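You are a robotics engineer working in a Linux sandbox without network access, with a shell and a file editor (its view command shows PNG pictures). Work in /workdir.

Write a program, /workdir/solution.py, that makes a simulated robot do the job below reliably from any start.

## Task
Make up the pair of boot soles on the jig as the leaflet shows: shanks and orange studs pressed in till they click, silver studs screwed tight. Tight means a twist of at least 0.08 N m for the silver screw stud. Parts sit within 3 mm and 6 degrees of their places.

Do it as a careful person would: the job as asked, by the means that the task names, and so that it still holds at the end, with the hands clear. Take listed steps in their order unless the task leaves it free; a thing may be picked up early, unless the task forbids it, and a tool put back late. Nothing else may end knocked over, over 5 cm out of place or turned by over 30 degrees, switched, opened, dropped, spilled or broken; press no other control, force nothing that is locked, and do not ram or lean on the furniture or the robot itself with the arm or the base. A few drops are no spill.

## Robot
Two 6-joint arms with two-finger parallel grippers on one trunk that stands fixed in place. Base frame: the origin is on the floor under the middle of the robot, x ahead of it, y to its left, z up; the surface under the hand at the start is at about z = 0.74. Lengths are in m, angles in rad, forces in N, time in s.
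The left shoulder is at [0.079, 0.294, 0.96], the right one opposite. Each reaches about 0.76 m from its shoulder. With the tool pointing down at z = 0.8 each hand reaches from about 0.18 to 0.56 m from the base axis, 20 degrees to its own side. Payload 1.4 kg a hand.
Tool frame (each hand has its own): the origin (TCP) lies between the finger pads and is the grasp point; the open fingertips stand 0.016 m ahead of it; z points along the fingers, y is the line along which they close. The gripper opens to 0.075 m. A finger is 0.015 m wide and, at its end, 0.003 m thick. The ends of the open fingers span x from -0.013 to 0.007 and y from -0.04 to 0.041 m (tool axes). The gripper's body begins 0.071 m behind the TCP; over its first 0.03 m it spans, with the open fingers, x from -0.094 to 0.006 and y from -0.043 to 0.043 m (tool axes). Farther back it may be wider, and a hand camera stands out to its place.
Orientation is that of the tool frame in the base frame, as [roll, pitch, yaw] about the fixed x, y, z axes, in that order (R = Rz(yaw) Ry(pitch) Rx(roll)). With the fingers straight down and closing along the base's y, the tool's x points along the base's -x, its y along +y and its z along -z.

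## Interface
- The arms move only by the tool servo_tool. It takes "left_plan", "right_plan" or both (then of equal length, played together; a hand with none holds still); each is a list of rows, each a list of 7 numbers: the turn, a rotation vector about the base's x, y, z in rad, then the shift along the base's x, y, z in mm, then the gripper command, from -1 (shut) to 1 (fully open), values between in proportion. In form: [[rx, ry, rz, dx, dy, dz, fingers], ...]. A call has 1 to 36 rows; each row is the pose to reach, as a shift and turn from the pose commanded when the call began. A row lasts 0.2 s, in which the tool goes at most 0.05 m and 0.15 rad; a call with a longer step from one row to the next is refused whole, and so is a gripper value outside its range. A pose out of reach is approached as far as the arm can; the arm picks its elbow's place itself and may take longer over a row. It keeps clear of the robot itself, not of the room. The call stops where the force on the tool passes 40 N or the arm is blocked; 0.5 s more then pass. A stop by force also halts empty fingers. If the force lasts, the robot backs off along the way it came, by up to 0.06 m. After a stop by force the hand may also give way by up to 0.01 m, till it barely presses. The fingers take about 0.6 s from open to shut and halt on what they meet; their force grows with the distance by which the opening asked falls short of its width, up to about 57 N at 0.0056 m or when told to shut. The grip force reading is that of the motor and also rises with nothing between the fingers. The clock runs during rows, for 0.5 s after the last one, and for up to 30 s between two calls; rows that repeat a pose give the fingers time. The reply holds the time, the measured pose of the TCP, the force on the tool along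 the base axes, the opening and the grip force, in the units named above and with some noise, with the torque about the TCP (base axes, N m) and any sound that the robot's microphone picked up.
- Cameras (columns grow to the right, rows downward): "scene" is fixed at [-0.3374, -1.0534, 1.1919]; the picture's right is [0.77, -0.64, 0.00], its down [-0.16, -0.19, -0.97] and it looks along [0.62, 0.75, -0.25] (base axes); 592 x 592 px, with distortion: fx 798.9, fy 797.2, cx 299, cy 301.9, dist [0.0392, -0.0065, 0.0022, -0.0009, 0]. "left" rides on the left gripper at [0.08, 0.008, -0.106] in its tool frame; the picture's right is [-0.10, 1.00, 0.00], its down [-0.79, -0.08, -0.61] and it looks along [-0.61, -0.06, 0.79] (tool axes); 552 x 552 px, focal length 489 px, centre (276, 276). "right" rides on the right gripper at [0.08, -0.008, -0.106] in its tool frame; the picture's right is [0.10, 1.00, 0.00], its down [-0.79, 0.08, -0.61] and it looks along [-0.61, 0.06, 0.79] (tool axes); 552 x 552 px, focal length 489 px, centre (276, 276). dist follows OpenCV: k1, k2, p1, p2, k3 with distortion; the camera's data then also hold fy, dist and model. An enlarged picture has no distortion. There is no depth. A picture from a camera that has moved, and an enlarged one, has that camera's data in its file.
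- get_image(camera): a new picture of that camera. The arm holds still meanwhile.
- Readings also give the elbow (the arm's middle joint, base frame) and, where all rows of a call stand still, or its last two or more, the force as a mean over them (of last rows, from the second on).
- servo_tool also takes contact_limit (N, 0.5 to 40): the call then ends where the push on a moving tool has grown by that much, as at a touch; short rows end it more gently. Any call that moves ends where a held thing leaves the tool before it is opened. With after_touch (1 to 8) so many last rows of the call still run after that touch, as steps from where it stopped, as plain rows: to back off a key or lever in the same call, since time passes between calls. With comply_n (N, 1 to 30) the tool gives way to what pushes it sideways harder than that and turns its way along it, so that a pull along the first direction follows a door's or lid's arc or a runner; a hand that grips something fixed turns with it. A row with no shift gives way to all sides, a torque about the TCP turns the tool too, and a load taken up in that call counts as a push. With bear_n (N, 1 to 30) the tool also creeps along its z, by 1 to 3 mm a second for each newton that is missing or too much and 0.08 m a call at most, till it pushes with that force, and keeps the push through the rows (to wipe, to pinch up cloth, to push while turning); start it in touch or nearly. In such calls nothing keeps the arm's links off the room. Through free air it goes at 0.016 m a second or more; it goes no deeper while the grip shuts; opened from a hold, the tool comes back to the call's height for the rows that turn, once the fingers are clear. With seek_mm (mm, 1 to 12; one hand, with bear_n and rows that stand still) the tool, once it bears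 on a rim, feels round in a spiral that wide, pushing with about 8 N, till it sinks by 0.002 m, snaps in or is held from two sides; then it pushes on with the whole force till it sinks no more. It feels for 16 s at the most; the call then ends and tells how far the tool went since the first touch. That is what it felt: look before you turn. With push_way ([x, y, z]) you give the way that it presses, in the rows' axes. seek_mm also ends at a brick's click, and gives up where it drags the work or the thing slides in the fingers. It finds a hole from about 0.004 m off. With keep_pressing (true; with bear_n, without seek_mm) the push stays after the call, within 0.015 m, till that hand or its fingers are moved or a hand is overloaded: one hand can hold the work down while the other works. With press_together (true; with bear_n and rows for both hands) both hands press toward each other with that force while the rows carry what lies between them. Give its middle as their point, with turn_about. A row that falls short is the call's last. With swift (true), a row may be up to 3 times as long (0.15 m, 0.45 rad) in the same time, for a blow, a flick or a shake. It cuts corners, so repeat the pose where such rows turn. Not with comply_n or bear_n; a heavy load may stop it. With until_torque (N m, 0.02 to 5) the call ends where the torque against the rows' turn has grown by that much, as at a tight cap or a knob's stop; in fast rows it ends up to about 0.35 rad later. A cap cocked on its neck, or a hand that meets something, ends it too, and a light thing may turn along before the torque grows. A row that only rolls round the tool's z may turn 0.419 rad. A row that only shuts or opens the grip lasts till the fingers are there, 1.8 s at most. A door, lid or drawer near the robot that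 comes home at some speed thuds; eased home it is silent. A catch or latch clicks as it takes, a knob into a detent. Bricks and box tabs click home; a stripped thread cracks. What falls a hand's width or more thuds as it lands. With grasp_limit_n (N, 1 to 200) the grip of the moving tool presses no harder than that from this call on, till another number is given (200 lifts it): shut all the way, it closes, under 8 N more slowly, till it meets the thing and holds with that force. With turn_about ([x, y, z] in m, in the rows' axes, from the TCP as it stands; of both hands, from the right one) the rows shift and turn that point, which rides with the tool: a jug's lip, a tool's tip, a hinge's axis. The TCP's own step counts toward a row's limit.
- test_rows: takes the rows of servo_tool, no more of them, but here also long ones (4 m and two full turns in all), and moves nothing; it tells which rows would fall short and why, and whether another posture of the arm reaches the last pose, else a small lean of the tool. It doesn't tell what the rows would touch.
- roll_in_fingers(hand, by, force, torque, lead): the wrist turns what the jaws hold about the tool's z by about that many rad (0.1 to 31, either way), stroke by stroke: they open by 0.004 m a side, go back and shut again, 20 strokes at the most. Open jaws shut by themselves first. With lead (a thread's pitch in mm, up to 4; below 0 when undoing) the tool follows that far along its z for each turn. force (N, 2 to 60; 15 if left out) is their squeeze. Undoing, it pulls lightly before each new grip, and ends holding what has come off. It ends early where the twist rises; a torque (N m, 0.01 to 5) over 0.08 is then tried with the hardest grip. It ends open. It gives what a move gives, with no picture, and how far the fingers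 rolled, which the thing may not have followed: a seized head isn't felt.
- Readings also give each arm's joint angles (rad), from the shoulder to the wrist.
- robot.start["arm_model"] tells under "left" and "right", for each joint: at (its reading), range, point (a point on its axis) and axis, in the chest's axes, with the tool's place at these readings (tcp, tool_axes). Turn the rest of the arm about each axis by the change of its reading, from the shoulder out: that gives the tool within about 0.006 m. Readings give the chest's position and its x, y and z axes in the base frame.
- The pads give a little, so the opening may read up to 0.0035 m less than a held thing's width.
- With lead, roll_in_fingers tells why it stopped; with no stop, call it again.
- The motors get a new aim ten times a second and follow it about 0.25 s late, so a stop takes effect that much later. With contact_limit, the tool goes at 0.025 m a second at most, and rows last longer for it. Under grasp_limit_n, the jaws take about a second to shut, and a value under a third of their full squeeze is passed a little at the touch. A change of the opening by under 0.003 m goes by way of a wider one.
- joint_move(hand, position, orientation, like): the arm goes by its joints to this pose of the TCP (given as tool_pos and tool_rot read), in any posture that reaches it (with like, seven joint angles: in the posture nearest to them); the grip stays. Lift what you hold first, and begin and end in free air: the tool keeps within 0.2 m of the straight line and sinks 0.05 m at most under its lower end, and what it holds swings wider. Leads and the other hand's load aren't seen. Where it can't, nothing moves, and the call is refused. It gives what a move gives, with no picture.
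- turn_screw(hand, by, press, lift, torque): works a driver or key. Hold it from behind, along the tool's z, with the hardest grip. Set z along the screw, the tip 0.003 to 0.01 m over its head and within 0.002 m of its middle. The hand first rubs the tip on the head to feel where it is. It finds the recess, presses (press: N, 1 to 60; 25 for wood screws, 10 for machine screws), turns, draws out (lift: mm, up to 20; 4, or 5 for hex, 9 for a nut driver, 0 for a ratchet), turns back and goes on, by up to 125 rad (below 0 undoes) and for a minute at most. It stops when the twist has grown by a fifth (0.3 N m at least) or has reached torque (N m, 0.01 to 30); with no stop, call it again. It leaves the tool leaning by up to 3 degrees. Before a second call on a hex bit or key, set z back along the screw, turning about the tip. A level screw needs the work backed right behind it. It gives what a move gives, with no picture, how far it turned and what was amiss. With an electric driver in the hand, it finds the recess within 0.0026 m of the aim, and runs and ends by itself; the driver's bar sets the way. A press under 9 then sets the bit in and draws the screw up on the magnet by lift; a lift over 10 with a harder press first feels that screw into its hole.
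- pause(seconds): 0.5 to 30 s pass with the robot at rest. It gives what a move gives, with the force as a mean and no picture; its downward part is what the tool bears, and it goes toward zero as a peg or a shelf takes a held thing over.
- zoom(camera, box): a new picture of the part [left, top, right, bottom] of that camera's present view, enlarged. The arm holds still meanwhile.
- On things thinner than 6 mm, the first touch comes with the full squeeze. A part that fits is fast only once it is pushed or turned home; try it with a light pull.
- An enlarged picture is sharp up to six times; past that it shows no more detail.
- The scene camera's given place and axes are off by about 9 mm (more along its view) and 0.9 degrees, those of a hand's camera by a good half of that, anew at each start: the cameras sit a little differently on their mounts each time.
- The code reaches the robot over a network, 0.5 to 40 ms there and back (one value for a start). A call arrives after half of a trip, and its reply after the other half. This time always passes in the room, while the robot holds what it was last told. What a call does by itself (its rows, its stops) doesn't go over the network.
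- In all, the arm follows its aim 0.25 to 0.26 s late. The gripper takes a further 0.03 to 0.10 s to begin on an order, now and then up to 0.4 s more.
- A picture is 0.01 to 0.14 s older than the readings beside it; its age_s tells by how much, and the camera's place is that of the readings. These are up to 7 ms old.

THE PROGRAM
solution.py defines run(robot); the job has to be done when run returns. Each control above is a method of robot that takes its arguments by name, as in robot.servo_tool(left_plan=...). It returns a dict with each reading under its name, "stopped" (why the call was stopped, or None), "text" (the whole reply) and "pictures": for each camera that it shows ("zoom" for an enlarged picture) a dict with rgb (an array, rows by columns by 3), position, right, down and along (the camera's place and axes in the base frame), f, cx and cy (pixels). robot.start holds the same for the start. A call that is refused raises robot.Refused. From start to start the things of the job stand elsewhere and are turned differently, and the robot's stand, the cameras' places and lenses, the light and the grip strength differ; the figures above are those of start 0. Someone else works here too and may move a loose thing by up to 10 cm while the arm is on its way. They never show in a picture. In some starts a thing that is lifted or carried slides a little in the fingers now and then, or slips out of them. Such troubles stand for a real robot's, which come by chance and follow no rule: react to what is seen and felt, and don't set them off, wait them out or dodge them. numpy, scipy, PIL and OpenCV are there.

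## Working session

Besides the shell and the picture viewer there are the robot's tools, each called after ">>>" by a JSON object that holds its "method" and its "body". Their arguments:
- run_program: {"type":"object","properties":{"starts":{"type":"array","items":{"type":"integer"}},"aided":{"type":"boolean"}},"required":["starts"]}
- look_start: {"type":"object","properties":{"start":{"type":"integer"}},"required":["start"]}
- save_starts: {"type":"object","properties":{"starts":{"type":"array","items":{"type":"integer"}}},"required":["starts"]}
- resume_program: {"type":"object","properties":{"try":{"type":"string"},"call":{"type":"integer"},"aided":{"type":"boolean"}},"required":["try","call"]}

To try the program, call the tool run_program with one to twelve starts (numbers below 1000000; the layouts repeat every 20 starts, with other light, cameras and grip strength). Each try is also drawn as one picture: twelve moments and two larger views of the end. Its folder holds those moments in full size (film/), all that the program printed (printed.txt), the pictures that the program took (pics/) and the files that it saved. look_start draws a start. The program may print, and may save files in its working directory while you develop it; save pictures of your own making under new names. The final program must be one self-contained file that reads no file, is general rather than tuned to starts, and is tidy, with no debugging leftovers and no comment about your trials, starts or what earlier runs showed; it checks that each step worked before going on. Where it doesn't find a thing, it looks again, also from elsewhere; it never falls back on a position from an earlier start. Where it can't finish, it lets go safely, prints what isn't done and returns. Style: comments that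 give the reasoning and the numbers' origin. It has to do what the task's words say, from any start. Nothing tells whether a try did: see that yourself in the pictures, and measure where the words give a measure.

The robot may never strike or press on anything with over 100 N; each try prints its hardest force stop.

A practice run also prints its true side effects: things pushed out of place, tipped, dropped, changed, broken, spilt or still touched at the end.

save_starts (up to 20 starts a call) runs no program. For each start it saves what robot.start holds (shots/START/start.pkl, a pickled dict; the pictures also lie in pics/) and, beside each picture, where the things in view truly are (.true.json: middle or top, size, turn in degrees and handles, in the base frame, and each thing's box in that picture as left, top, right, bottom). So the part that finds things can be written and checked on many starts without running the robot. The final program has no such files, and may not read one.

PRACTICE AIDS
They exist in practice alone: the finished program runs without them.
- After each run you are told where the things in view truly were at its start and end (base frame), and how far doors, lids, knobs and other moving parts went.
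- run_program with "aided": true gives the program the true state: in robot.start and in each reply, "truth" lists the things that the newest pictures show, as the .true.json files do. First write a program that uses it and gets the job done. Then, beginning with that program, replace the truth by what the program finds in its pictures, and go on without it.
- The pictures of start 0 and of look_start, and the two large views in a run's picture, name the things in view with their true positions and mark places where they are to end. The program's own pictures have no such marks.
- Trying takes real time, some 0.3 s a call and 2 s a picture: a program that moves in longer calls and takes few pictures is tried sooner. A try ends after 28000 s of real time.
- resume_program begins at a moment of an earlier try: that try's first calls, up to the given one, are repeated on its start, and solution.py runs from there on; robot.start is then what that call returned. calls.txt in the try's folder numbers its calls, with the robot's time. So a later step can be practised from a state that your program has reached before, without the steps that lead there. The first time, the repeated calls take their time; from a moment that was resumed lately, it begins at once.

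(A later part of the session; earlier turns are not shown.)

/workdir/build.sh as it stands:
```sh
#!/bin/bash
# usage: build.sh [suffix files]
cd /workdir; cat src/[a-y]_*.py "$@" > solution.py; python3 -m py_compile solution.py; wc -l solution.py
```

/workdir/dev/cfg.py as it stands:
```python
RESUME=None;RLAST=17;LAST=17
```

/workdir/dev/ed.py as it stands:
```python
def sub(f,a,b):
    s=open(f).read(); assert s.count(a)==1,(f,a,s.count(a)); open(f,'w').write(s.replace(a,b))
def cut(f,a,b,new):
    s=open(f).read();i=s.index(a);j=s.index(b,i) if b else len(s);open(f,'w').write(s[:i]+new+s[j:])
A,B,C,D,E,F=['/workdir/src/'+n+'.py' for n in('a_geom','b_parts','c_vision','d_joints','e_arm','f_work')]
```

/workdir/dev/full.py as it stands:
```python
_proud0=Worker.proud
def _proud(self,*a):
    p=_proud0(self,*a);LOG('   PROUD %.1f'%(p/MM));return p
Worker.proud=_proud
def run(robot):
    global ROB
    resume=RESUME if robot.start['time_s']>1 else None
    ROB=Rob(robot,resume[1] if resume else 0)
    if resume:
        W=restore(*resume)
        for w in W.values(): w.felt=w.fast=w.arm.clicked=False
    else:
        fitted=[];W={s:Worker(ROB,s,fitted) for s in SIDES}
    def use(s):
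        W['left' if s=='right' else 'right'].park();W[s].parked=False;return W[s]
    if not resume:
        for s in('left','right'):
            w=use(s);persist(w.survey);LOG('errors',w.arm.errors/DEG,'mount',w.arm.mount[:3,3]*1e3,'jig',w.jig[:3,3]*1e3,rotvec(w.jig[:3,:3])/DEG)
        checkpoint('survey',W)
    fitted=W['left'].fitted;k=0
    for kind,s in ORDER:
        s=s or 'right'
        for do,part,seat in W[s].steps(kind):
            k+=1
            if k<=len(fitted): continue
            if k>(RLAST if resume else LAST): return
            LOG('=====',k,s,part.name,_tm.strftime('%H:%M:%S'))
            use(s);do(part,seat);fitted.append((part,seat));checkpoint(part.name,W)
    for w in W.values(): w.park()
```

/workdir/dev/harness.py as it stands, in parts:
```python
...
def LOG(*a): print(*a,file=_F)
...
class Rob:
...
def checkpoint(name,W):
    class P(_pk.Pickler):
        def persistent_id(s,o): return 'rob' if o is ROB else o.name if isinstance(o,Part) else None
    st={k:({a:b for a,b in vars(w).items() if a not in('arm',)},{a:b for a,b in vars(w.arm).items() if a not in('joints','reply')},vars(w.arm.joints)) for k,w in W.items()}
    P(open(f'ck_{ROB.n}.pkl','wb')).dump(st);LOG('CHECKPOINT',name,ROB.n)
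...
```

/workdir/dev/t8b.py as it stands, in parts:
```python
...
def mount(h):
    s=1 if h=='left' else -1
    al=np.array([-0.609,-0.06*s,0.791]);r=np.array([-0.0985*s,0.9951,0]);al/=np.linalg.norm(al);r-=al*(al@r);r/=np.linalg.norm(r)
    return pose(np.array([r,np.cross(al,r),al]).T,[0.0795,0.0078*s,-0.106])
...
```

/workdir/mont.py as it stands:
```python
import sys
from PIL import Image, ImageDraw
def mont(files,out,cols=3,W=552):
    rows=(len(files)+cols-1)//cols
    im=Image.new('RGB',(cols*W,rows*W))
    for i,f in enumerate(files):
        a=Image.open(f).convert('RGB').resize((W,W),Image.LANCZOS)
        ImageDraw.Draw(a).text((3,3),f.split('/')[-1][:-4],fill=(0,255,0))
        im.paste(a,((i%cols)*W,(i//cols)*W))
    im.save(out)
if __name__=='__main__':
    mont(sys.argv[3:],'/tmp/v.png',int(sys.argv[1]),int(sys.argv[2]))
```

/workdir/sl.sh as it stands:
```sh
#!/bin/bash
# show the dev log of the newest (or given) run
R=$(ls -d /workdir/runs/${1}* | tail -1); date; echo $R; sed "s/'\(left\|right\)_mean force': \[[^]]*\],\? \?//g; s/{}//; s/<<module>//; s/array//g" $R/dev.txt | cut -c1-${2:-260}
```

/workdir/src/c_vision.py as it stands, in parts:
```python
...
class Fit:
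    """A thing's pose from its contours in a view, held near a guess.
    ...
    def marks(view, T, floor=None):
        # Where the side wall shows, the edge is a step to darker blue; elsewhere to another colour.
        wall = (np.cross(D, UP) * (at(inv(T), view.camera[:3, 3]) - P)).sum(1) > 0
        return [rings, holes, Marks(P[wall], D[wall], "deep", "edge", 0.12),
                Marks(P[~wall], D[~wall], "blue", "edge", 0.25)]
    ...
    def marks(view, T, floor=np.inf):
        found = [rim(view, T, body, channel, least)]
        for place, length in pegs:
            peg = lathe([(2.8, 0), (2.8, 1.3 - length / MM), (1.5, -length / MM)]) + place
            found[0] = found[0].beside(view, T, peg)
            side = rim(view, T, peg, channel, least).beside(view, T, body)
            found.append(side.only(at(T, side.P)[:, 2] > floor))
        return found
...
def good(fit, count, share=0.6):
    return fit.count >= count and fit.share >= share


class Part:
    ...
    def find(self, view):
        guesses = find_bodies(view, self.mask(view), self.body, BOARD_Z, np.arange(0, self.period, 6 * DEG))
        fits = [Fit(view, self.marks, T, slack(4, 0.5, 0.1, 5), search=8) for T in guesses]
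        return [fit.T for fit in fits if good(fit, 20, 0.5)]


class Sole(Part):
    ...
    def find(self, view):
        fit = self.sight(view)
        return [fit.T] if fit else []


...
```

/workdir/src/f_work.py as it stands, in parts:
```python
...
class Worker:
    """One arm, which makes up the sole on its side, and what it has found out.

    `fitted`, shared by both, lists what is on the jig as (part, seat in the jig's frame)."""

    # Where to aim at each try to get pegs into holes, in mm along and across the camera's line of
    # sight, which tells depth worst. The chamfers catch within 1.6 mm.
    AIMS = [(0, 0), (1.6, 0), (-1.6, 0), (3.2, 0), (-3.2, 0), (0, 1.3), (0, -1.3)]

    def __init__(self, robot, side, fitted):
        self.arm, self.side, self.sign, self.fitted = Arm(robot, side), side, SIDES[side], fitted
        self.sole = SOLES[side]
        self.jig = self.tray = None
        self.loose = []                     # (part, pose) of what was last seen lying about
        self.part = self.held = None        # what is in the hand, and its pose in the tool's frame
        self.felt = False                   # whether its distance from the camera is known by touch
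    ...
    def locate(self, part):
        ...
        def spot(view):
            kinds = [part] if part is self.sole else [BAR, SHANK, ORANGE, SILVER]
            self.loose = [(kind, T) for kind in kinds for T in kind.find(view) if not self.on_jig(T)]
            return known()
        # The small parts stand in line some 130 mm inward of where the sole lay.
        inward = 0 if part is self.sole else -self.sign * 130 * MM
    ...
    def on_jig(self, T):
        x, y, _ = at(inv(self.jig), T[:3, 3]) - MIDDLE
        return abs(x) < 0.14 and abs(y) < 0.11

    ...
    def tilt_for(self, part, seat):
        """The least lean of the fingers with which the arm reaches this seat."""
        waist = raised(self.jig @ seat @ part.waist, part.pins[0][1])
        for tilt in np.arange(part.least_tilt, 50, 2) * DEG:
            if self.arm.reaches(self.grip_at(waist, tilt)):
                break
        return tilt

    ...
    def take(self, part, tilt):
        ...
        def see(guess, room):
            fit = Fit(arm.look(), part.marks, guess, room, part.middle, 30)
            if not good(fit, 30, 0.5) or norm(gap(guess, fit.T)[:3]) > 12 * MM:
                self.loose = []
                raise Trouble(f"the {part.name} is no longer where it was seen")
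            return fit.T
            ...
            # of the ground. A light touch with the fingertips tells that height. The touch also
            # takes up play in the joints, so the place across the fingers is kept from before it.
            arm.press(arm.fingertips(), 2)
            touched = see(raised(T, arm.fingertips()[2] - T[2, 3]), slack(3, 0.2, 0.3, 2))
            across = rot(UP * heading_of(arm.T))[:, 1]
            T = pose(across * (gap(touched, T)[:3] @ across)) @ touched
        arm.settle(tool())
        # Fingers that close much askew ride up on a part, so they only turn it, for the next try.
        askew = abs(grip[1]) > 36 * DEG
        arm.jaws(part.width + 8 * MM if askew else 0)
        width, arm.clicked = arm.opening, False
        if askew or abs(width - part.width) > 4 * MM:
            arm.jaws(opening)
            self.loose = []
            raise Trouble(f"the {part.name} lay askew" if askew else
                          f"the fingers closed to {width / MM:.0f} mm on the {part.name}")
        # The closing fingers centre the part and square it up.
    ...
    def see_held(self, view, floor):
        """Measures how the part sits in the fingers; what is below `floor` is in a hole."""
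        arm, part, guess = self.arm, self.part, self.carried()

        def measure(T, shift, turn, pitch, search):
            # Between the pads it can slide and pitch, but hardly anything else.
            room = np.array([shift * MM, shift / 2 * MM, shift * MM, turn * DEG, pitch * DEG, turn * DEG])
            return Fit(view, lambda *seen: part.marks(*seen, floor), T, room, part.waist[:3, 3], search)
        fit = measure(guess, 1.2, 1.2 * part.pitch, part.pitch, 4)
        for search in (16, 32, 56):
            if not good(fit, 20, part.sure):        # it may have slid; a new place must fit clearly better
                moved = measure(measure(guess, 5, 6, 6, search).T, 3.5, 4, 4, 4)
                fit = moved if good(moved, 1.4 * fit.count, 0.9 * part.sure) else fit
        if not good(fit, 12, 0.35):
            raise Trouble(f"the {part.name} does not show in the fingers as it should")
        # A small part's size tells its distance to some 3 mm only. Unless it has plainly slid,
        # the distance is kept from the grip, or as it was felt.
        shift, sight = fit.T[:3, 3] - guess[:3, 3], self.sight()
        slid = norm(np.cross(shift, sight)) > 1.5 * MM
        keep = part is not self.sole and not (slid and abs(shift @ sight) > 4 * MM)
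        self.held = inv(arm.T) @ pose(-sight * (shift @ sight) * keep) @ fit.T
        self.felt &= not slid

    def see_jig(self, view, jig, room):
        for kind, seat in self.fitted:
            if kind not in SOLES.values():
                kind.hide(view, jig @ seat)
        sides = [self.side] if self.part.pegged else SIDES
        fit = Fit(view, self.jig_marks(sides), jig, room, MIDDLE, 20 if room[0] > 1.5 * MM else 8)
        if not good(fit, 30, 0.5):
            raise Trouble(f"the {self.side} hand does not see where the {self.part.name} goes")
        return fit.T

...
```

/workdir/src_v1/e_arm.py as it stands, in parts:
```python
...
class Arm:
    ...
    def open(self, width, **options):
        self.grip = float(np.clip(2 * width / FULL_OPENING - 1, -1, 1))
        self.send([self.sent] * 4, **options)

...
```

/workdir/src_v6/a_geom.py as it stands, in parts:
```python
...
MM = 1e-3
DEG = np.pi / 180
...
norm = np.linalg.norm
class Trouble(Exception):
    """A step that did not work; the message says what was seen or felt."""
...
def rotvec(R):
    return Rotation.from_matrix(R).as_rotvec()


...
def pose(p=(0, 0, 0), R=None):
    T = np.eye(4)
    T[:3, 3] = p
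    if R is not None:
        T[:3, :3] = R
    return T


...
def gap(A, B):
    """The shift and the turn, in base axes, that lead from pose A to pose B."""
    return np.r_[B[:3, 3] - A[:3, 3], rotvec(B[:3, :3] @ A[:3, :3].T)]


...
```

View /tmp/v.png

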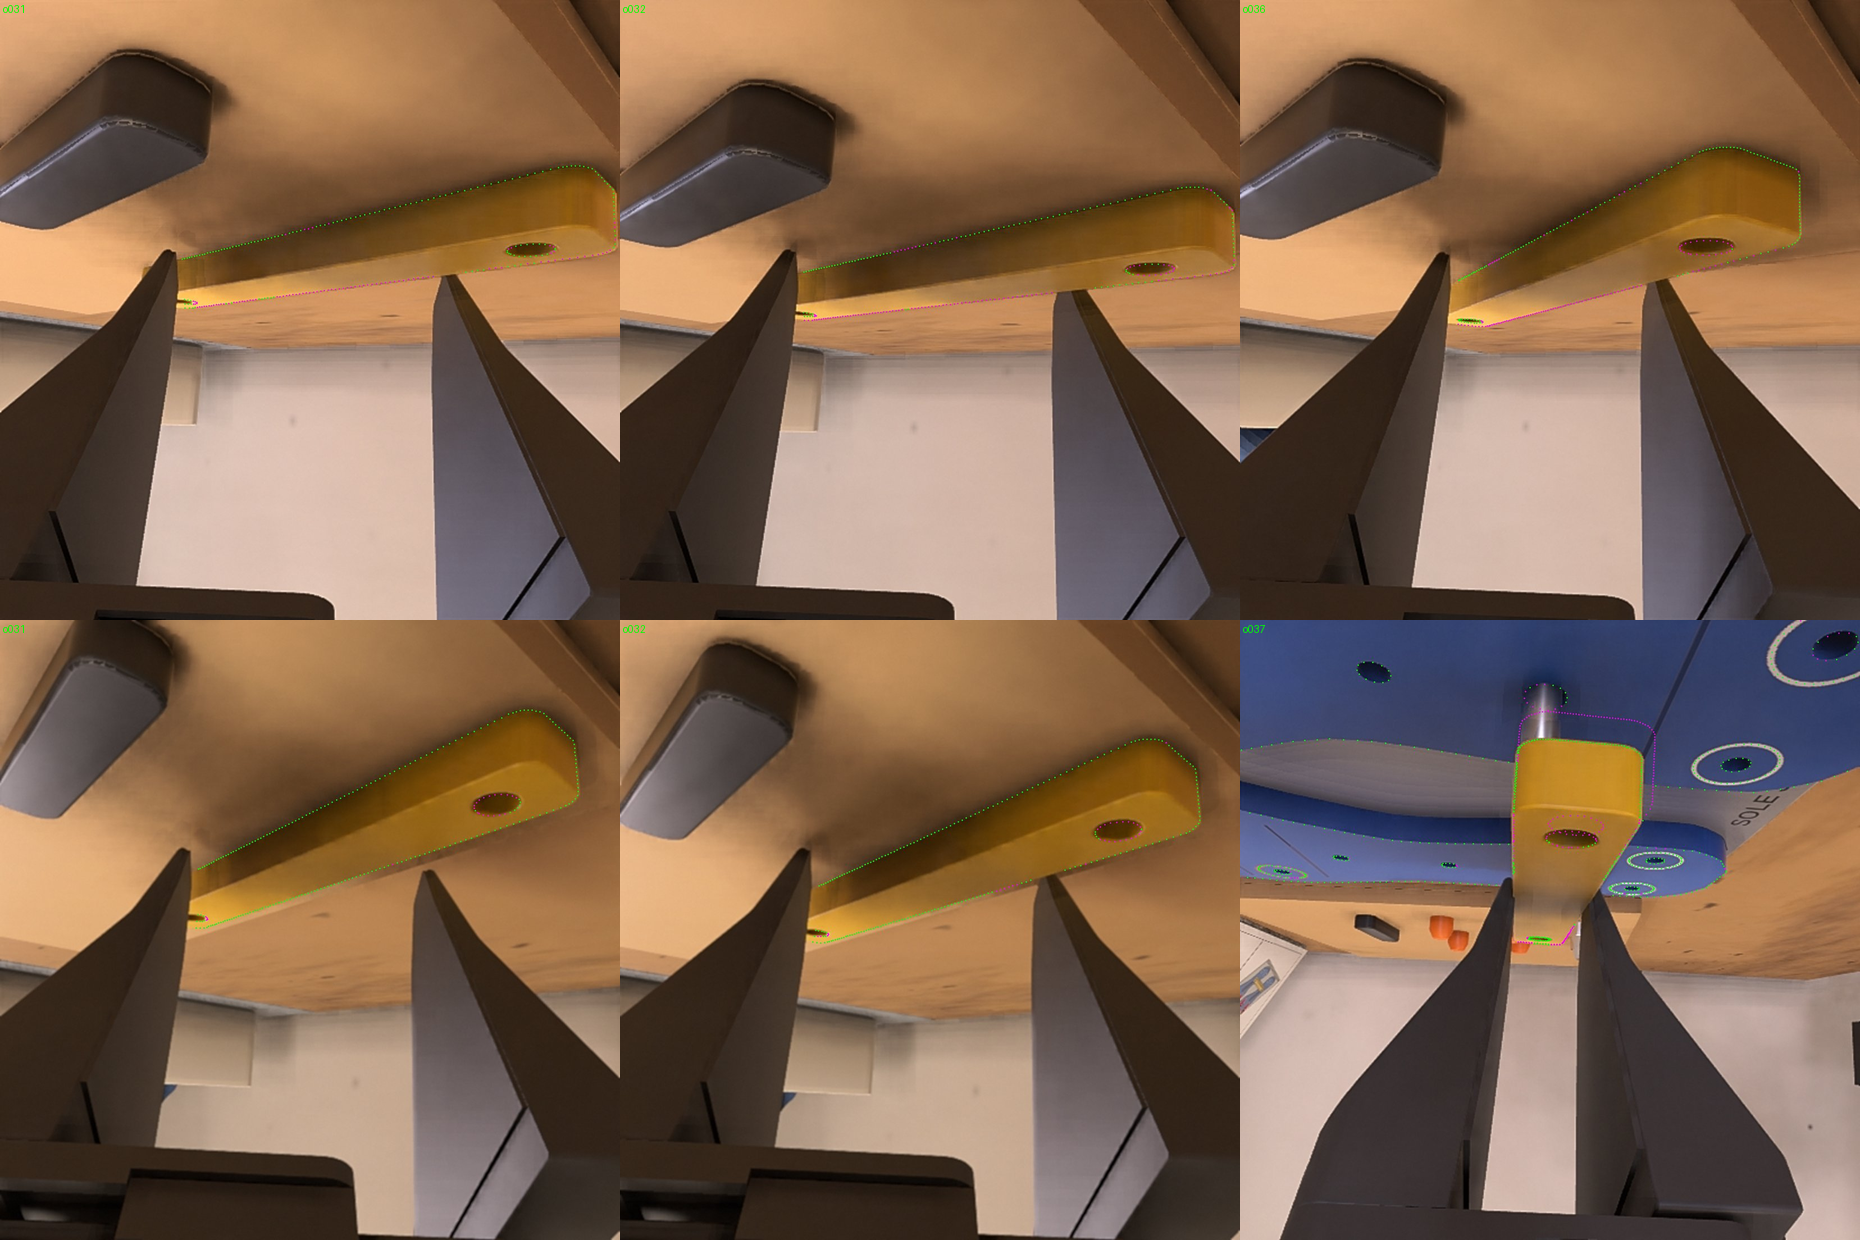

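```bash
cd /workdir && python3 mont.py 3 620 runs/029_start42/o131.jpg runs/029_start47/o122.jpg runs/029_start54/o134.jpg runs/029_start43/o093.jpg runs/029_start41/o097.jpg runs/029_start41/o103.jpg;  ./sl.sh 029_start41 260 | awk '/===== 10/,/===== 11/' | grep -v "pic\b" | tail -42 | cut -c1-190
```

```text
#277 t=477.6  right press<enter<once  (12, ([-9.7, -4.6, -18.3])) -> [655.2 -14.9 779.6] F [-2.1, -1.6, 1.4] M [0.0, -0.06, -0.03] w 0.0136 55.9   13.2s
   PRESS (2,) {'stir': 1.5} moved [0.5 -0.4 -1.5] [0.1 -0.1 -0.3]
   fit see_jig share 0.69 n 177 x [-0.1 -0.7 -0.5 -0.0 0.2 -0.1 -0.0 0.1 0.0 -0.6] doubt [0.2 0.1 0.1 0.1 0.1 0.1] T [515.0 20.4 750.5] [0.2 0.1 0.3]
   MISS orange stud [[0.7, 1.1, 6.3]] lean [-0.1 0.0 -0.2] held [11.0 0.0 15.7] tilt 53.8
#279 t=480.5  right land<enter<once  (11, ([12.1, 5.0, 19.4])) -> [657.5 -13.4 783.8] F [-2.1, -0.7, 1.3] M [-0.01, 0.03, -0.01] w 0.0136 56.2   6.2s
   LAND lead [0.9 0.3 -3.2] [0.1 0.0 -0.2] off [0.7 0.8 1.3] [0.2 -0.2 -0.1]
   fit measure share 0.91 n 49 x [1.2 0.1 -0.1 -0.1 0.0 -0.0 -0.7 -1.2] doubt [1.0 0.1 0.1 0.3 0.3 0.4] T [666.8 -5.5 769.6] [0.3 -0.4 25.9]
   fit see_jig share 0.73 n 205 x [0.0 -0.5 0.3 -0.0 0.0 0.0 -0.0 0.4 0.0 -0.7] doubt [0.1 0.1 0.1 0.0 0.1 0.1] T [515.1 20.4 751.1] [0.2 -0.0 0.3]
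#281 t=483.3  right land<enter<once  (10, ([-0.2, -1.2, -0.6])) -> [657.3 -15.5 782.1] F [-1.5, -1.4, 0.8] M [0.0, 0.01, 0.03] w 0.0136 55.9   3.9s
   LAND lead [0.9 0.7 -2.8] [0.0 0.1 -0.1] off [-0.1 -0.6 -0.6] [0.1 -0.2 -0.2]
   fit measure share 0.94 n 51 x [1.1 0.1 -0.2 -0.1 0.0 0.0 -0.8 -1.1] doubt [1.0 0.1 0.1 0.3 0.3 0.4] T [666.4 -7.7 767.8] [0.2 -0.3 25.9]
   fit see_jig share 0.72 n 200 x [-0.1 0.5 -0.2 0.1 -0.0 0.0 -0.0 0.7 0.0 -0.7] doubt [0.1 0.1 0.1 0.0 0.1 0.1] T [515.0 20.9 750.9] [0.3 -0.1 0.4]
#283 t=486.1  right land<enter<once  (10, ([-0.1, 0.9, 0.2])) -> [657.4 -15.0 782.6] F [-3.2, -2.4, 1.1] M [0.02, -0.01, 0.03] w 0.0136 55.9   3.7s
   LAND lead [0.9 1.1 -2.8] [0.1 0.2 0.0] off [0.0 -0.6 0.0] [-0.1 -0.1 -0.2]
   fit measure share 0.87 n 48 x [1.1 0.1 -0.1 -0.1 0.0 -0.0 -0.7 -1.2] doubt [1.0 0.1 0.1 0.3 0.3 0.4] T [666.6 -7.2 768.4] [0.1 -0.2 25.9]
   fit see_jig share 0.72 n 204 x [-0.2 0.3 0.0 -0.0 0.1 -0.0 -0.0 0.1 0.0 -0.7] doubt [0.1 0.1 0.1 0.0 0.1 0.1] T [514.8 21.2 751.0] [0.3 0.0 0.4]
#285 t=488.8  right land<enter<once  (10, ([-0.4, 0.6, -0.1])) -> [657.7 -13.8 782.0] F [-2.4, -1.1, 0.8] M [-0.04, 0.03, -0.01] w 0.0136 55.7   3.5s
   LAND lead [0.4 1.1 -2.5] [0.1 0.1 0.0] off [0.8 -0.0 -0.5] [-0.1 0.2 -0.0]
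   fit measure share 0.95 n 52 x [1.0 0.0 -0.2 -0.1 0.0 -0.0 -0.8 -1.1] doubt [1.0 0.1 0.1 0.3 0.3 0.4] T [666.7 -6.0 767.7] [0.2 0.1 26.0]
   fit see_jig share 0.72 n 203 x [0.1 0.1 -0.1 0.0 -0.0 -0.0 -0.0 -0.1 0.0 -0.6] doubt [0.1 0.1 0.1 0.0 0.1 0.1] T [514.8 21.3 750.9] [0.3 -0.0 0.4]
#287 t=492.0  right press<enter<once  (12, ([-9.7, -4.6, -18.4])) -> [657.1 -12.6 779.9] F [-1.0, -0.6, 1.5] M [0.03, 0.0, 0.03] w 0.0136 55.8   9.1s
   PRESS (2,) {'stir': 1.5} moved [-0.0 1.3 -2.1] [0.1 0.1 0.3]
   fit see_jig share 0.67 n 177 x [-0.4 -0.3 -0.3 -0.0 0.1 0.0 -0.0 -0.3 0.0 -0.6] doubt [0.2 0.1 0.1 0.1 0.1 0.1] T [514.5 20.9 750.7] [0.2 0.1 0.4]
   MISS orange stud [[3.4, 1.5, 6.3]] lean [0.0 0.1 0.3] held [11.0 -0.0 15.7] tilt 53.8
#289 t=494.9  right land<enter<once  (11, ([6.4, 3.0, 18.8])) -> [654.0 -15.9 783.3] F [-2.0, -0.9, 1.9] M [-0.03, 0.03, 0.03] w 0.0136 55.9   5.3s
   LAND lead [0.6 1.3 -3.0] [0.1 -0.0 -0.1] off [-0.3 -0.3 0.8] [0.1 0.2 0.2]
   fit measure share 0.91 n 50 x [1.2 0.0 -0.1 -0.1 0.0 -0.0 -0.7 -1.2] doubt [1.0 0.1 0.1 0.3 0.3 0.4] T [663.1 -8.0 769.0] [0.3 0.1 26.3]
   fit see_jig share 0.76 n 220 x [-0.1 -0.3 0.1 -0.0 0.0 0.1 -0.0 0.3 0.1 -0.6] doubt [0.1 0.1 0.1 0.0 0.1 0.1] T [514.8 20.9 751.1] [0.3 -0.0 0.5]
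#291 t=498.0  right press<enter<once  (12, ([-9.7, -4.6, -18.3])) -> [652.7 -16.7 774.9] F [1.9, 1.0, 1.3] M [0.0, 0.02, -0.02] w 0.0136 56.2   14.0s
   PRESS (2,) {'stir': 1.5} moved [-1.5 -0.2 -8.5] [-0.5 0.4 -0.3]
   fit see_jig share 0.71 n 136 x [-0.0 -0.2 -0.3 0.1 0.1 -0.1 -0.0 0.3 0.0 -0.5] doubt [0.3 0.1 0.2 0.1 0.1 0.1] T [514.8 20.9 750.9] [0.3 0.1 0.4]
   MISS orange stud [[-2.6, -0.2, 1.1]] lean [-0.6 0.5 -0.1] held [11.0 -0.0 15.7] tilt 53.3
#293 t=499.7  right press<push<push_held  (5, ([-15.5, -7.3, -26.1])) -> [651.4 -16.4 773.1] F [1.1, 0.1, 3.5] M [-0.05, 0.0, 0.0] w 0.0136 55.6   7.7s
   PRESS (5,)  moved [-1.0 0.8 -1.8] [0.1 0.2 -0.0]
#294 t=501.1  right press<push<push_held  (4, ([-14.0, -6.6, -20.9])) -> [651.2 -16.9 771.7] F [-2.5, -1.1, 5.8] M [0.0, -0.07, -0.02] w 0.0136 55.9   7.6s
   PRESS (7.5,)  moved [-0.4 -0.4 -1.4] [-0.0 -0.0 0.1]
#295 t=502.9  right press<push<push_held  (4, ([-14.7, -7.1, -19.9])) -> [654.0 -16.4 775.3] F [0.2, -0.2, -0.2] M [0.06, -0.05, 0.02] w 0.0136 56.3 stopped in row 4 (right hand): the arm wa
   TEXT ['stops so far: 1', 'stopped in row 4 (right hand): the arm was blocked; the commanded pose is now the measured one']
   PRESS (10,)  moved [2.7 -0.8 3.7] [0.3 -0.7 -0.1]
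#296 t=504.2  right press<push<push_held  (4, ([-9.7, -2.6, -13.6])) -> [652.9 -16.3 774.4] F [-1.0, 0.0, 1.8] M [0.01, -0.03, 0.02] w 0.0136 56.1   6.8s
   TEXT ['stops so far: 1']
   PRESS (2,)  moved [-0.9 0.6 -0.9] [-0.1 0.3 0.0]
```

View /tmp/v.png

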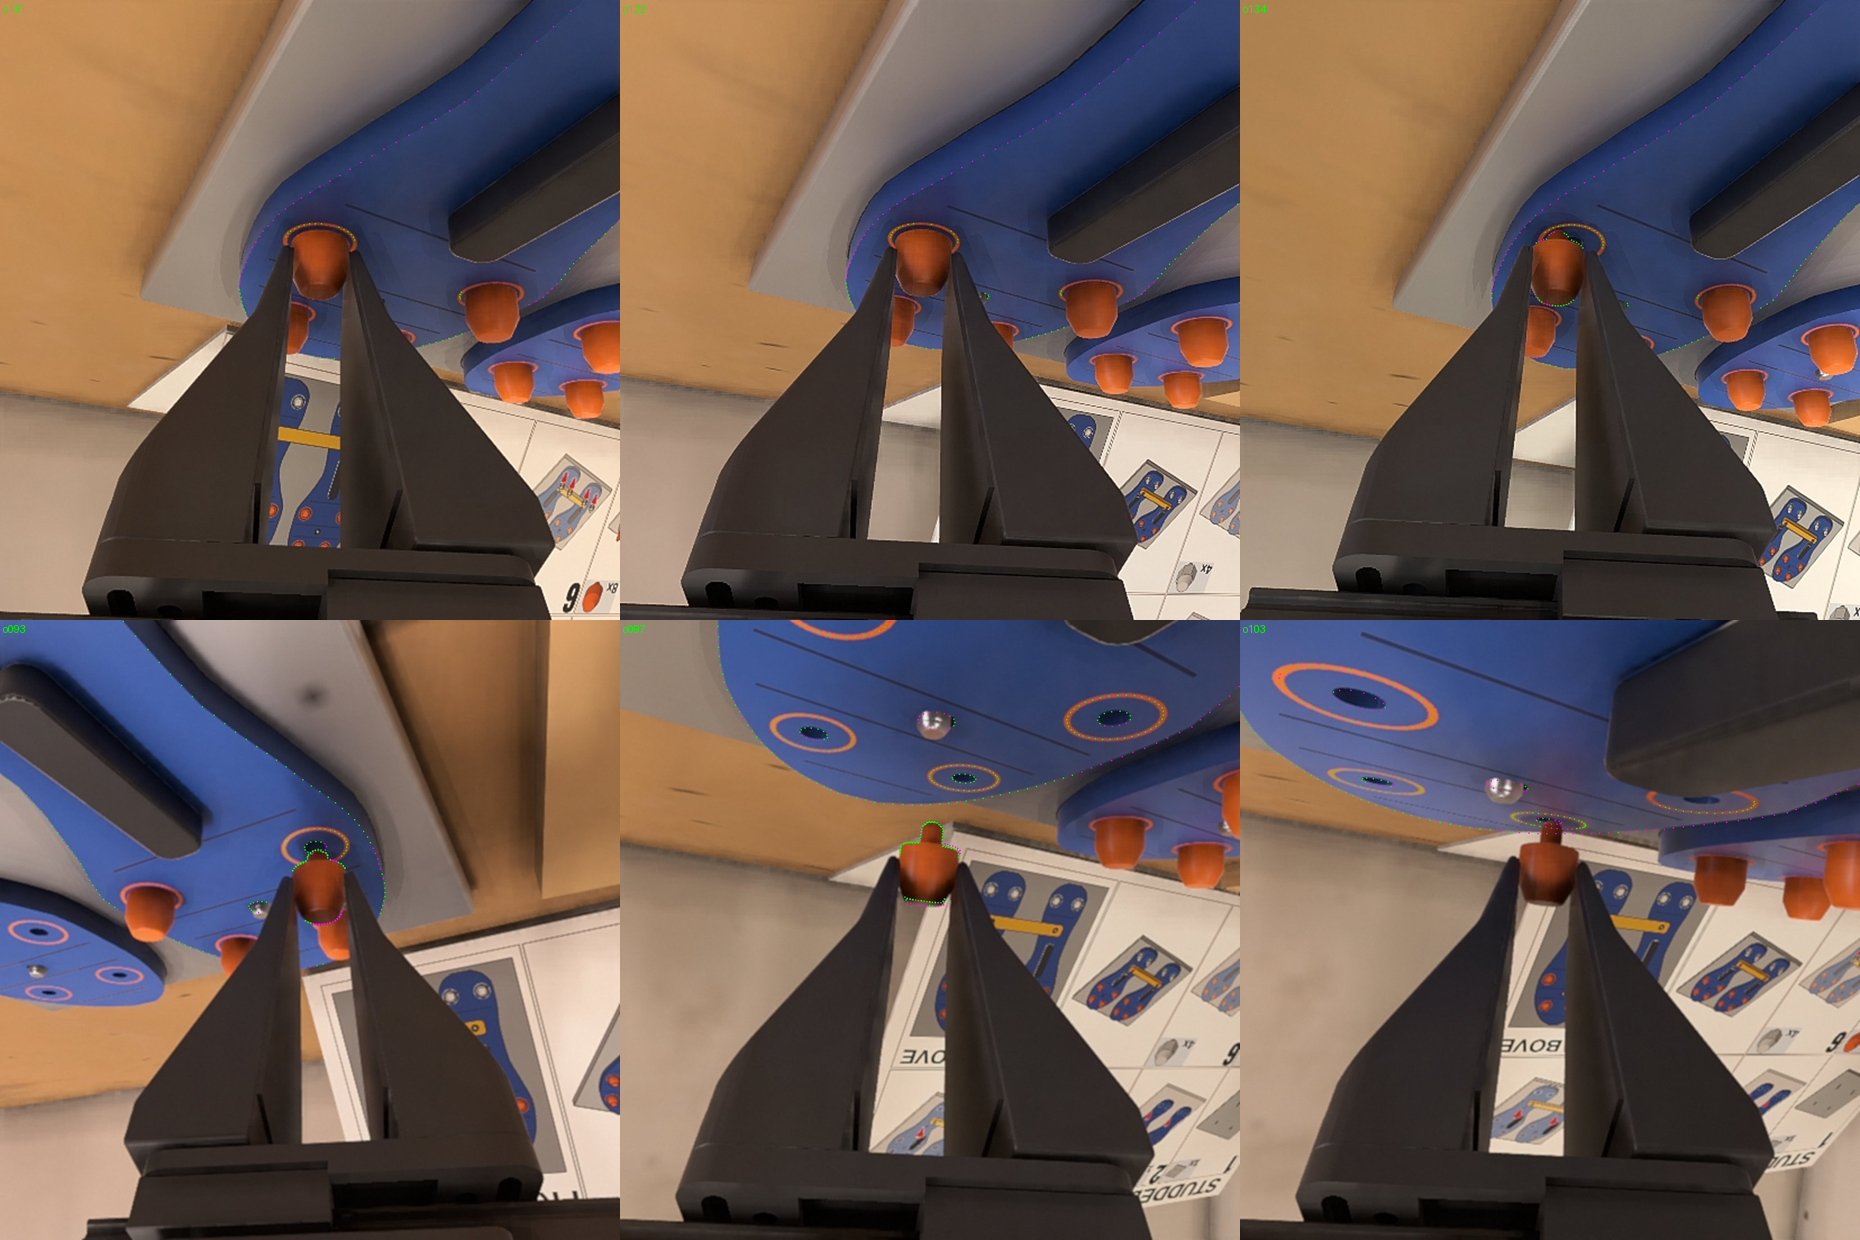

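```bash
cd /workdir && ./sl.sh 029_start54 200 | awk '/===== 2/,/===== 3/' | grep -E "measure|jaws|pic " | head -14 | cut -c1-170;  ./sl.sh 028_start33 200 | awk '/===== 2/,/===== 3/' | grep -E "measure|jaws|pic |MISS|PRESS" | head -24 | cut -c1-170; ./sl.sh 029_start46 200 | awk '/===== 3/,/===== 4/' | grep -E "measure|jaws|pic " | head -24 | cut -c1-170
```

```text
#63 pic 25 left ['take', 'once'] 1.6s
#65 pic 26 left ['take', 'once'] 1.0s
#67 t=132.4  left jaws<take<once  (3, ([0.0, 0.0, 0.0])) -> [553.0 348.6 773.7] F [-2.5, 0.2, 0.6] M [-0.06, -0.12, -0.01] w 0.0505 53.8   3.7s
#69 pic 27 left ['see_work', 'enter'] 1.1s
   fit measure share 0.95 n 346 x [2.0 0.6 0.5 0.3 1.2 0.3 -0.0 0.5 0.0 -0.6] doubt [0.1 0.0 0.1 0.1 0.0 0.0] T [499.7 78.9 793.7] [1.2 3.2 0.2]
#71 pic 28 left ['see_work', 'enter'] 1.9s
   fit measure share 0.93 n 339 x [0.0 -0.0 -0.0 0.0 0.1 0.0 -0.0 0.5 0.0 -0.6] doubt [0.1 0.0 0.1 0.1 0.0 0.0] T [509.5 68.5 785.3] [0.1 0.0 0.2]
#73 pic 29 left ['see_work', 'enter'] 1.5s
   fit measure share 0.20 n 77 x [0.0 0.3 0.7 -0.1 0.6 0.4 0.0 0.6 0.0 -0.1] doubt [0.2 0.1 0.2 0.3 0.1 0.1] T [511.6 66.4 783.7] [-0.1 -0.2 0.8]
   fit measure share 0.92 n 349 x [-0.3 0.0 -0.1 0.0 2.2 -0.2 -0.0 0.4 0.0 -0.7] doubt [0.1 0.0 0.1 0.1 0.0 0.0] T [511.4 66.4 783.9] [0.0 1.5 0.3]
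   fit measure share 0.92 n 349 x [-0.0 -0.0 0.0 -0.0 0.0 -0.0 -0.0 0.4 0.0 -0.7] doubt [0.1 0.0 0.1 0.1 0.0 0.0] T [511.4 66.4 783.9] [0.0 1.5 0.3]
#75 pic 30 left ['see_work', 'enter'] 1.2s
   fit measure share 0.92 n 351 x [-0.0 0.0 -0.0 0.0 0.0 0.0 -0.0 0.4 0.0 -0.7] doubt [0.1 0.0 0.1 0.1 0.0 0.0] T [509.5 69.0 785.8] [0.0 -0.1 0.2]
#77 pic 31 left ['see_work', 'enter'] 1.7s
#54 pic 22 left ['take', 'once'] 1.0s
#56 pic 23 left ['take', 'once'] 1.3s
#58 t=115.4  left jaws<take<once  (3, ([0.0, 0.0, 0.0])) -> [540.8 361.8 777.6] F [-2.4, -0.4, -0.4] M [0.01, -0.07, 0.01] w 0.0504 54.1   1.6s
#60 pic 24 left ['see_work', 'enter'] 1.3s
   fit measure share 0.96 n 340 x [0.2 0.6 -0.4 -0.2 -0.2 0.0 -0.0 0.3 0.0 -0.5] doubt [0.1 0.0 0.1 0.1 0.0 0.0] T [490.5 77.2 790.7] [0.3 1.6 0.1]
#62 pic 25 left ['see_work', 'enter'] 1.0s
   fit measure share 0.94 n 331 x [-0.0 -0.0 0.0 0.0 0.0 0.0 -0.0 0.3 0.0 -0.5] doubt [0.1 0.0 0.1 0.1 0.0 0.0] T [499.6 68.0 784.4] [-0.0 -0.3 0.4]
   PRESS (2,) {'stir': 1.5} moved [4.9 -1.2 -0.1] [-0.6 -0.9 0.2]
#64 pic 26 left ['see_work', 'enter'] 1.0s
   fit measure share 0.94 n 334 x [-0.0 0.0 -0.0 0.0 0.2 0.0 -0.0 0.3 0.0 -0.4] doubt [0.1 0.0 0.1 0.1 0.0 0.0] T [503.6 64.5 784.0] [-0.6 -1.0 0.6]
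   MISS left sole [[5.9, -2.7, 24.6], [5.7, -2.5, 26.4]] lean [-0.5 -0.9 0.1] held [30.8 -1.5 -3.8] tilt 29.2
#66 pic 27 left ['see_work', 'enter'] 1.5s
   fit measure share 0.94 n 334 x [-0.0 -0.0 0.0 0.0 0.0 -0.0 -0.0 0.3 0.0 -0.4] doubt [0.1 0.0 0.1 0.1 0.0 0.0] T [501.0 67.4 785.9] [-0.1 -0.6 0.3]
#68 pic 28 left ['see_work', 'enter'] 1.0s
   fit measure share 0.94 n 333 x [0.0 -0.0 -0.0 -0.0 0.0 -0.0 -0.0 0.3 0.0 -0.4] doubt [0.1 0.0 0.1 0.1 0.0 0.0] T [501.0 67.4 785.7] [-0.1 -0.4 0.5]
#70 pic 29 left ['see_work', 'enter'] 1.0s
   fit measure share 0.94 n 332 x [0.0 0.0 -0.0 -0.0 0.0 0.0 -0.0 0.3 0.0 -0.4] doubt [0.1 0.0 0.1 0.1 0.0 0.0] T [501.1 68.1 786.2] [-0.1 -0.4 0.6]
   PRESS (2,) {'stir': 1.5} moved [-2.4 -0.0 -8.4] [0.4 0.7 0.2]
#72 pic 30 left ['see_work', 'enter'] 1.4s
   fit measure share 0.94 n 332 x [0.0 -0.0 -0.0 -0.0 0.0 -0.0 -0.0 0.3 0.0 -0.4] doubt [0.1 0.0 0.1 0.1 0.0 0.0] T [498.8 69.1 778.1] [0.3 0.2 0.7]
   MISS left sole [[-0.6, -0.5, 18.3], [-0.8, -0.1, 17.2]] lean [0.4 0.5 0.2] held [30.8 -1.5 -3.8] tilt 28.0
   PRESS (0,) {'stir': 1} moved [-0.0 -0.6 -1.7] [0.0 0.0 -0.3]
#75 pic 31 left ['see_work', 'enter'] 1.0s
   fit measure share 0.96 n 340 x [-0.1 0.0 0.1 0.0 0.0 0.0 -0.0 0.3 0.0 -0.5] doubt [0.1 0.0 0.1 0.1 0.0 0.0] T [498.7 69.5 766.5] [0.1 -0.1 0.4]
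#79 pic 31 right ['search', 'locate'] 1.2s
#81 pic 32 right ['take', 'once'] 1.7s
#83 pic 33 right ['take', 'once'] 1.0s
#85 pic 34 right ['take', 'once'] 1.1s
#88 t=171.2  right jaws<take<once  (3, ([0.0, 0.0, 0.0])) -> [657.9 -308.6 773.7] F [-10.2, -1.4, 1.8] M [-0.07, -0.11, 0.08] w 0.0172 58.2   3.8s
#91 pic 35 right ['see_work', 'enter'] 1.3s
   fit measure share 0.74 n 162 x [3.3 0.1 -0.4 0.2 -0.1 0.9 -0.4 -0.1] doubt [0.5 0.1 0.2 0.5 0.1 0.1] T [509.7 6.3 779.9] [0.2 1.7 91.2]
   fit measure share 0.87 n 193 x [5.1 0.0 -1.0 -0.2 -0.2 0.8 0.3 0.0] doubt [0.5 0.1 0.2 0.5 0.1 0.1] T [509.8 8.1 779.3] [-0.0 1.3 91.1]
   fit measure share 0.87 n 192 x [0.1 0.0 -0.1 0.0 -0.0 -0.0 0.4 0.0] doubt [0.5 0.1 0.2 0.5 0.1 0.1] T [509.8 8.2 779.3] [0.0 1.3 91.1]
   fit measure share 0.87 n 193 x [5.1 0.0 -1.0 -0.2 -0.2 0.8 0.3 0.0] doubt [0.5 0.1 0.2 0.5 0.1 0.1] T [509.8 8.1 779.3] [-0.0 1.3 91.1]
   fit measure share 0.87 n 193 x [0.1 -0.0 -0.0 0.0 -0.0 -0.0 0.4 0.0] doubt [0.5 0.1 0.2 0.5 0.1 0.1] T [509.8 8.2 779.3] [0.0 1.3 91.1]
   fit measure share 0.87 n 193 x [5.1 0.0 -1.0 -0.2 -0.2 0.8 0.3 0.0] doubt [0.5 0.1 0.2 0.5 0.1 0.1] T [509.8 8.1 779.3] [-0.0 1.3 91.1]
   fit measure share 0.87 n 193 x [0.1 0.0 -0.1 0.0 -0.0 -0.0 0.4 0.0] doubt [0.5 0.1 0.2 0.5 0.1 0.1] T [509.8 8.3 779.3] [0.0 1.3 91.1]
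#94 pic 36 right ['see_work', 'enter'] 1.1s
   fit measure share 0.74 n 166 x [3.2 0.0 -1.2 -0.1 -0.4 -0.1 -0.3 -0.1] doubt [0.5 0.1 0.2 0.5 0.1 0.1] T [514.8 14.7 774.7] [0.2 -0.4 90.3]
   fit measure share 0.88 n 195 x [4.7 0.0 -1.7 -0.3 -0.4 -0.2 0.2 0.0] doubt [0.5 0.1 0.2 0.4 0.1 0.1] T [514.8 16.2 774.2] [-0.0 -0.6 90.3]
   fit measure share 0.88 n 196 x [0.1 -0.0 -0.0 0.0 -0.0 -0.0 0.2 0.0] doubt [0.5 0.1 0.2 0.4 0.1 0.1] T [514.8 16.3 774.2] [-0.0 -0.6 90.3]
   fit measure share 0.88 n 195 x [4.7 0.0 -1.7 -0.4 -0.4 -0.2 0.2 0.0] doubt [0.5 0.1 0.2 0.4 0.1 0.1] T [514.8 16.2 774.2] [-0.0 -0.6 90.3]
   fit measure share 0.88 n 195 x [0.1 -0.0 -0.1 -0.0 -0.0 -0.0 0.2 0.0] doubt [0.5 0.1 0.2 0.4 0.1 0.1] T [514.8 16.4 774.1] [-0.0 -0.6 90.3]
   fit measure share 0.88 n 195 x [4.7 0.0 -1.7 -0.3 -0.4 -0.2 0.2 0.0] doubt [0.5 0.1 0.2 0.4 0.1 0.1] T [514.8 16.3 774.2] [0.0 -0.5 90.3]
   fit measure share 0.88 n 195 x [0.1 -0.0 -0.0 -0.0 -0.0 -0.0 0.2 0.0] doubt [0.5 0.1 0.2 0.4 0.1 0.1] T [514.8 16.4 774.1] [-0.0 -0.6 90.3]
#96 pic 37 right ['see_work', 'enter'] 1.0s
   fit measure share 0.86 n 192 x [2.5 0.0 -0.8 -0.2 0.1 -0.0 -0.1 0.1] doubt [0.4 0.1 0.2 0.4 0.1 0.1] T [515.5 20.6 775.6] [0.1 -0.2 90.4]
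#98 pic 38 right ['see_work', 'enter'] 1.7s
```

```bash
cd /workdir && cat > /tmp/e.py <<'EOF'
exec(open('/workdir/dev/ed.py').read())
sub(F,'''            if not good(fit, 30, 0.5) or norm(gap(guess, fit.T)[:3]) > 12 * MM:
''','''            # Glare can wipe out half of the bar's long outline, but what is left is still plenty.
            if not (good(fit, 30, 0.5) or good(fit, 90, 0.33)) or norm(gap(guess, fit.T)[:3]) > 12 * MM:
''')
sub(F,'abs(grip[1]) > 36 * DEG','abs(grip[1]) > 31 * DEG')
cut(F,'''        def measure(T, shift, turn, pitch, search):''','''        if not good(fit, 12, 0.35):''','''        def measure(T, shift, pitch, search):
            # Between the pads it can slide and pitch, but hardly anything else.
            room = np.r_[np.array([1, 0.5, 1]) * shift * MM, np.array([1.2, 1, 1.2]) * pitch * DEG]
            return Fit(view, lambda *seen: part.marks(*seen, floor), T, room, part.waist[:3, 3], search)
        fit = measure(guess, 1.2, part.pitch, 4)
        # It may have slid, most likely lengthways. A new place must fit clearly better.
        length = np.ptp(part.body[:, 0])
        for slide, pitch, search in [(0, part.pitch, 16), (0, 5, 32), (0, 5, 56)] + [
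                (k * length / 16, 5, 32) for k in (1, -1, 2, -2)]:
            if not good(fit, 20, part.sure):
                moved = measure(measure(guess @ pose([slide, 0, 0]), 5, pitch, search).T, 3.5, pitch, 4)
                fit = moved if good(moved, 1.3 * fit.count, 0.9 * part.sure) else fit
''')
sub(F,'''keep = part is not self.sole and not (slid''','''keep = (part.pegged or self.felt) and not (slid''')
sub(F,'''        if not good(fit, 30, 0.5):
            raise Trouble(f"the {self.side} hand does not see where''','''        if not good(fit, 25, 0.33):     # under the light, a sole's near edge is blue on the same blue
            raise Trouble(f"the {self.side} hand does not see where''')
sub(F,'''        """The least lean of the fingers with which the arm reaches this seat."""''','''        """The least lean of the fingers with which the arm reaches this seat. Beyond 47 degrees
        the camera would come down on the parts behind."""''')
sub(F,'np.arange(part.least_tilt, 50, 2)','np.arange(part.least_tilt, 48, 2)')
sub(F,'AIMS = [(0, 0), (1.6, 0), (-1.6, 0), (3.2, 0), (-3.2, 0), (0, 1.3), (0, -1.3)]','AIMS = [(0, 0), (-1.6, 0), (1.6, 0), (-3.2, 0), (3.2, 0), (0, 1.3), (0, -1.3)]')
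sub(F,'''            self.loose = [(kind, T) for kind in kinds for T in kind.find(view) if not self.on_jig(T)]
''','''            self.loose = [(kind, T) for kind in kinds for T in kind.find(view)
                          if kind is self.sole or not self.on_jig(T)]
''')
EOF
python3 /tmp/e.py && ./build.sh dev/harness.py dev/cfg.py dev/full.py
```

```text
1531 solution.py
```

```bash
cd /workdir && cat > dev/real.py <<'EOF'
_W={};_init0=Worker.__init__
def _init(self,robot,side,fitted): _init0(self,robot,side,fitted);_W[side]=self
Worker.__init__=_init
class _Stop(Exception): pass
def _wrap(name):
    f=getattr(Worker,name)
    def _g(self,part,seat):
        k=len(self.fitted)+1
        checkpoint('before %d'%k,_W)
        if k>LAST: raise _Stop
        LOG('=====',k,self.side,part.name,_tm.strftime('%H:%M:%S'));return f(self,part,seat)
    setattr(Worker,name,_g)
for _n in('lay','press_in','screw_in'): _wrap(_n)
_survey0=Worker.survey
def _survey(w):
    _survey0(w);LOG('errors',w.arm.errors/DEG,'mount',w.arm.mount[:3,3]*1e3,'jig',w.jig[:3,3]*1e3,rotvec(w.jig[:3,:3])/DEG)
Worker.survey=_survey
_run0=run
def run(robot):
    global ROB
    ROB=Rob(robot)
    try: _run0(ROB)
    except _Stop: pass
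EOF
./build.sh dev/harness.py dev/cfg.py dev/real.py; rm -rf runs/00* runs/01*
```

```text
1525 solution.py
```

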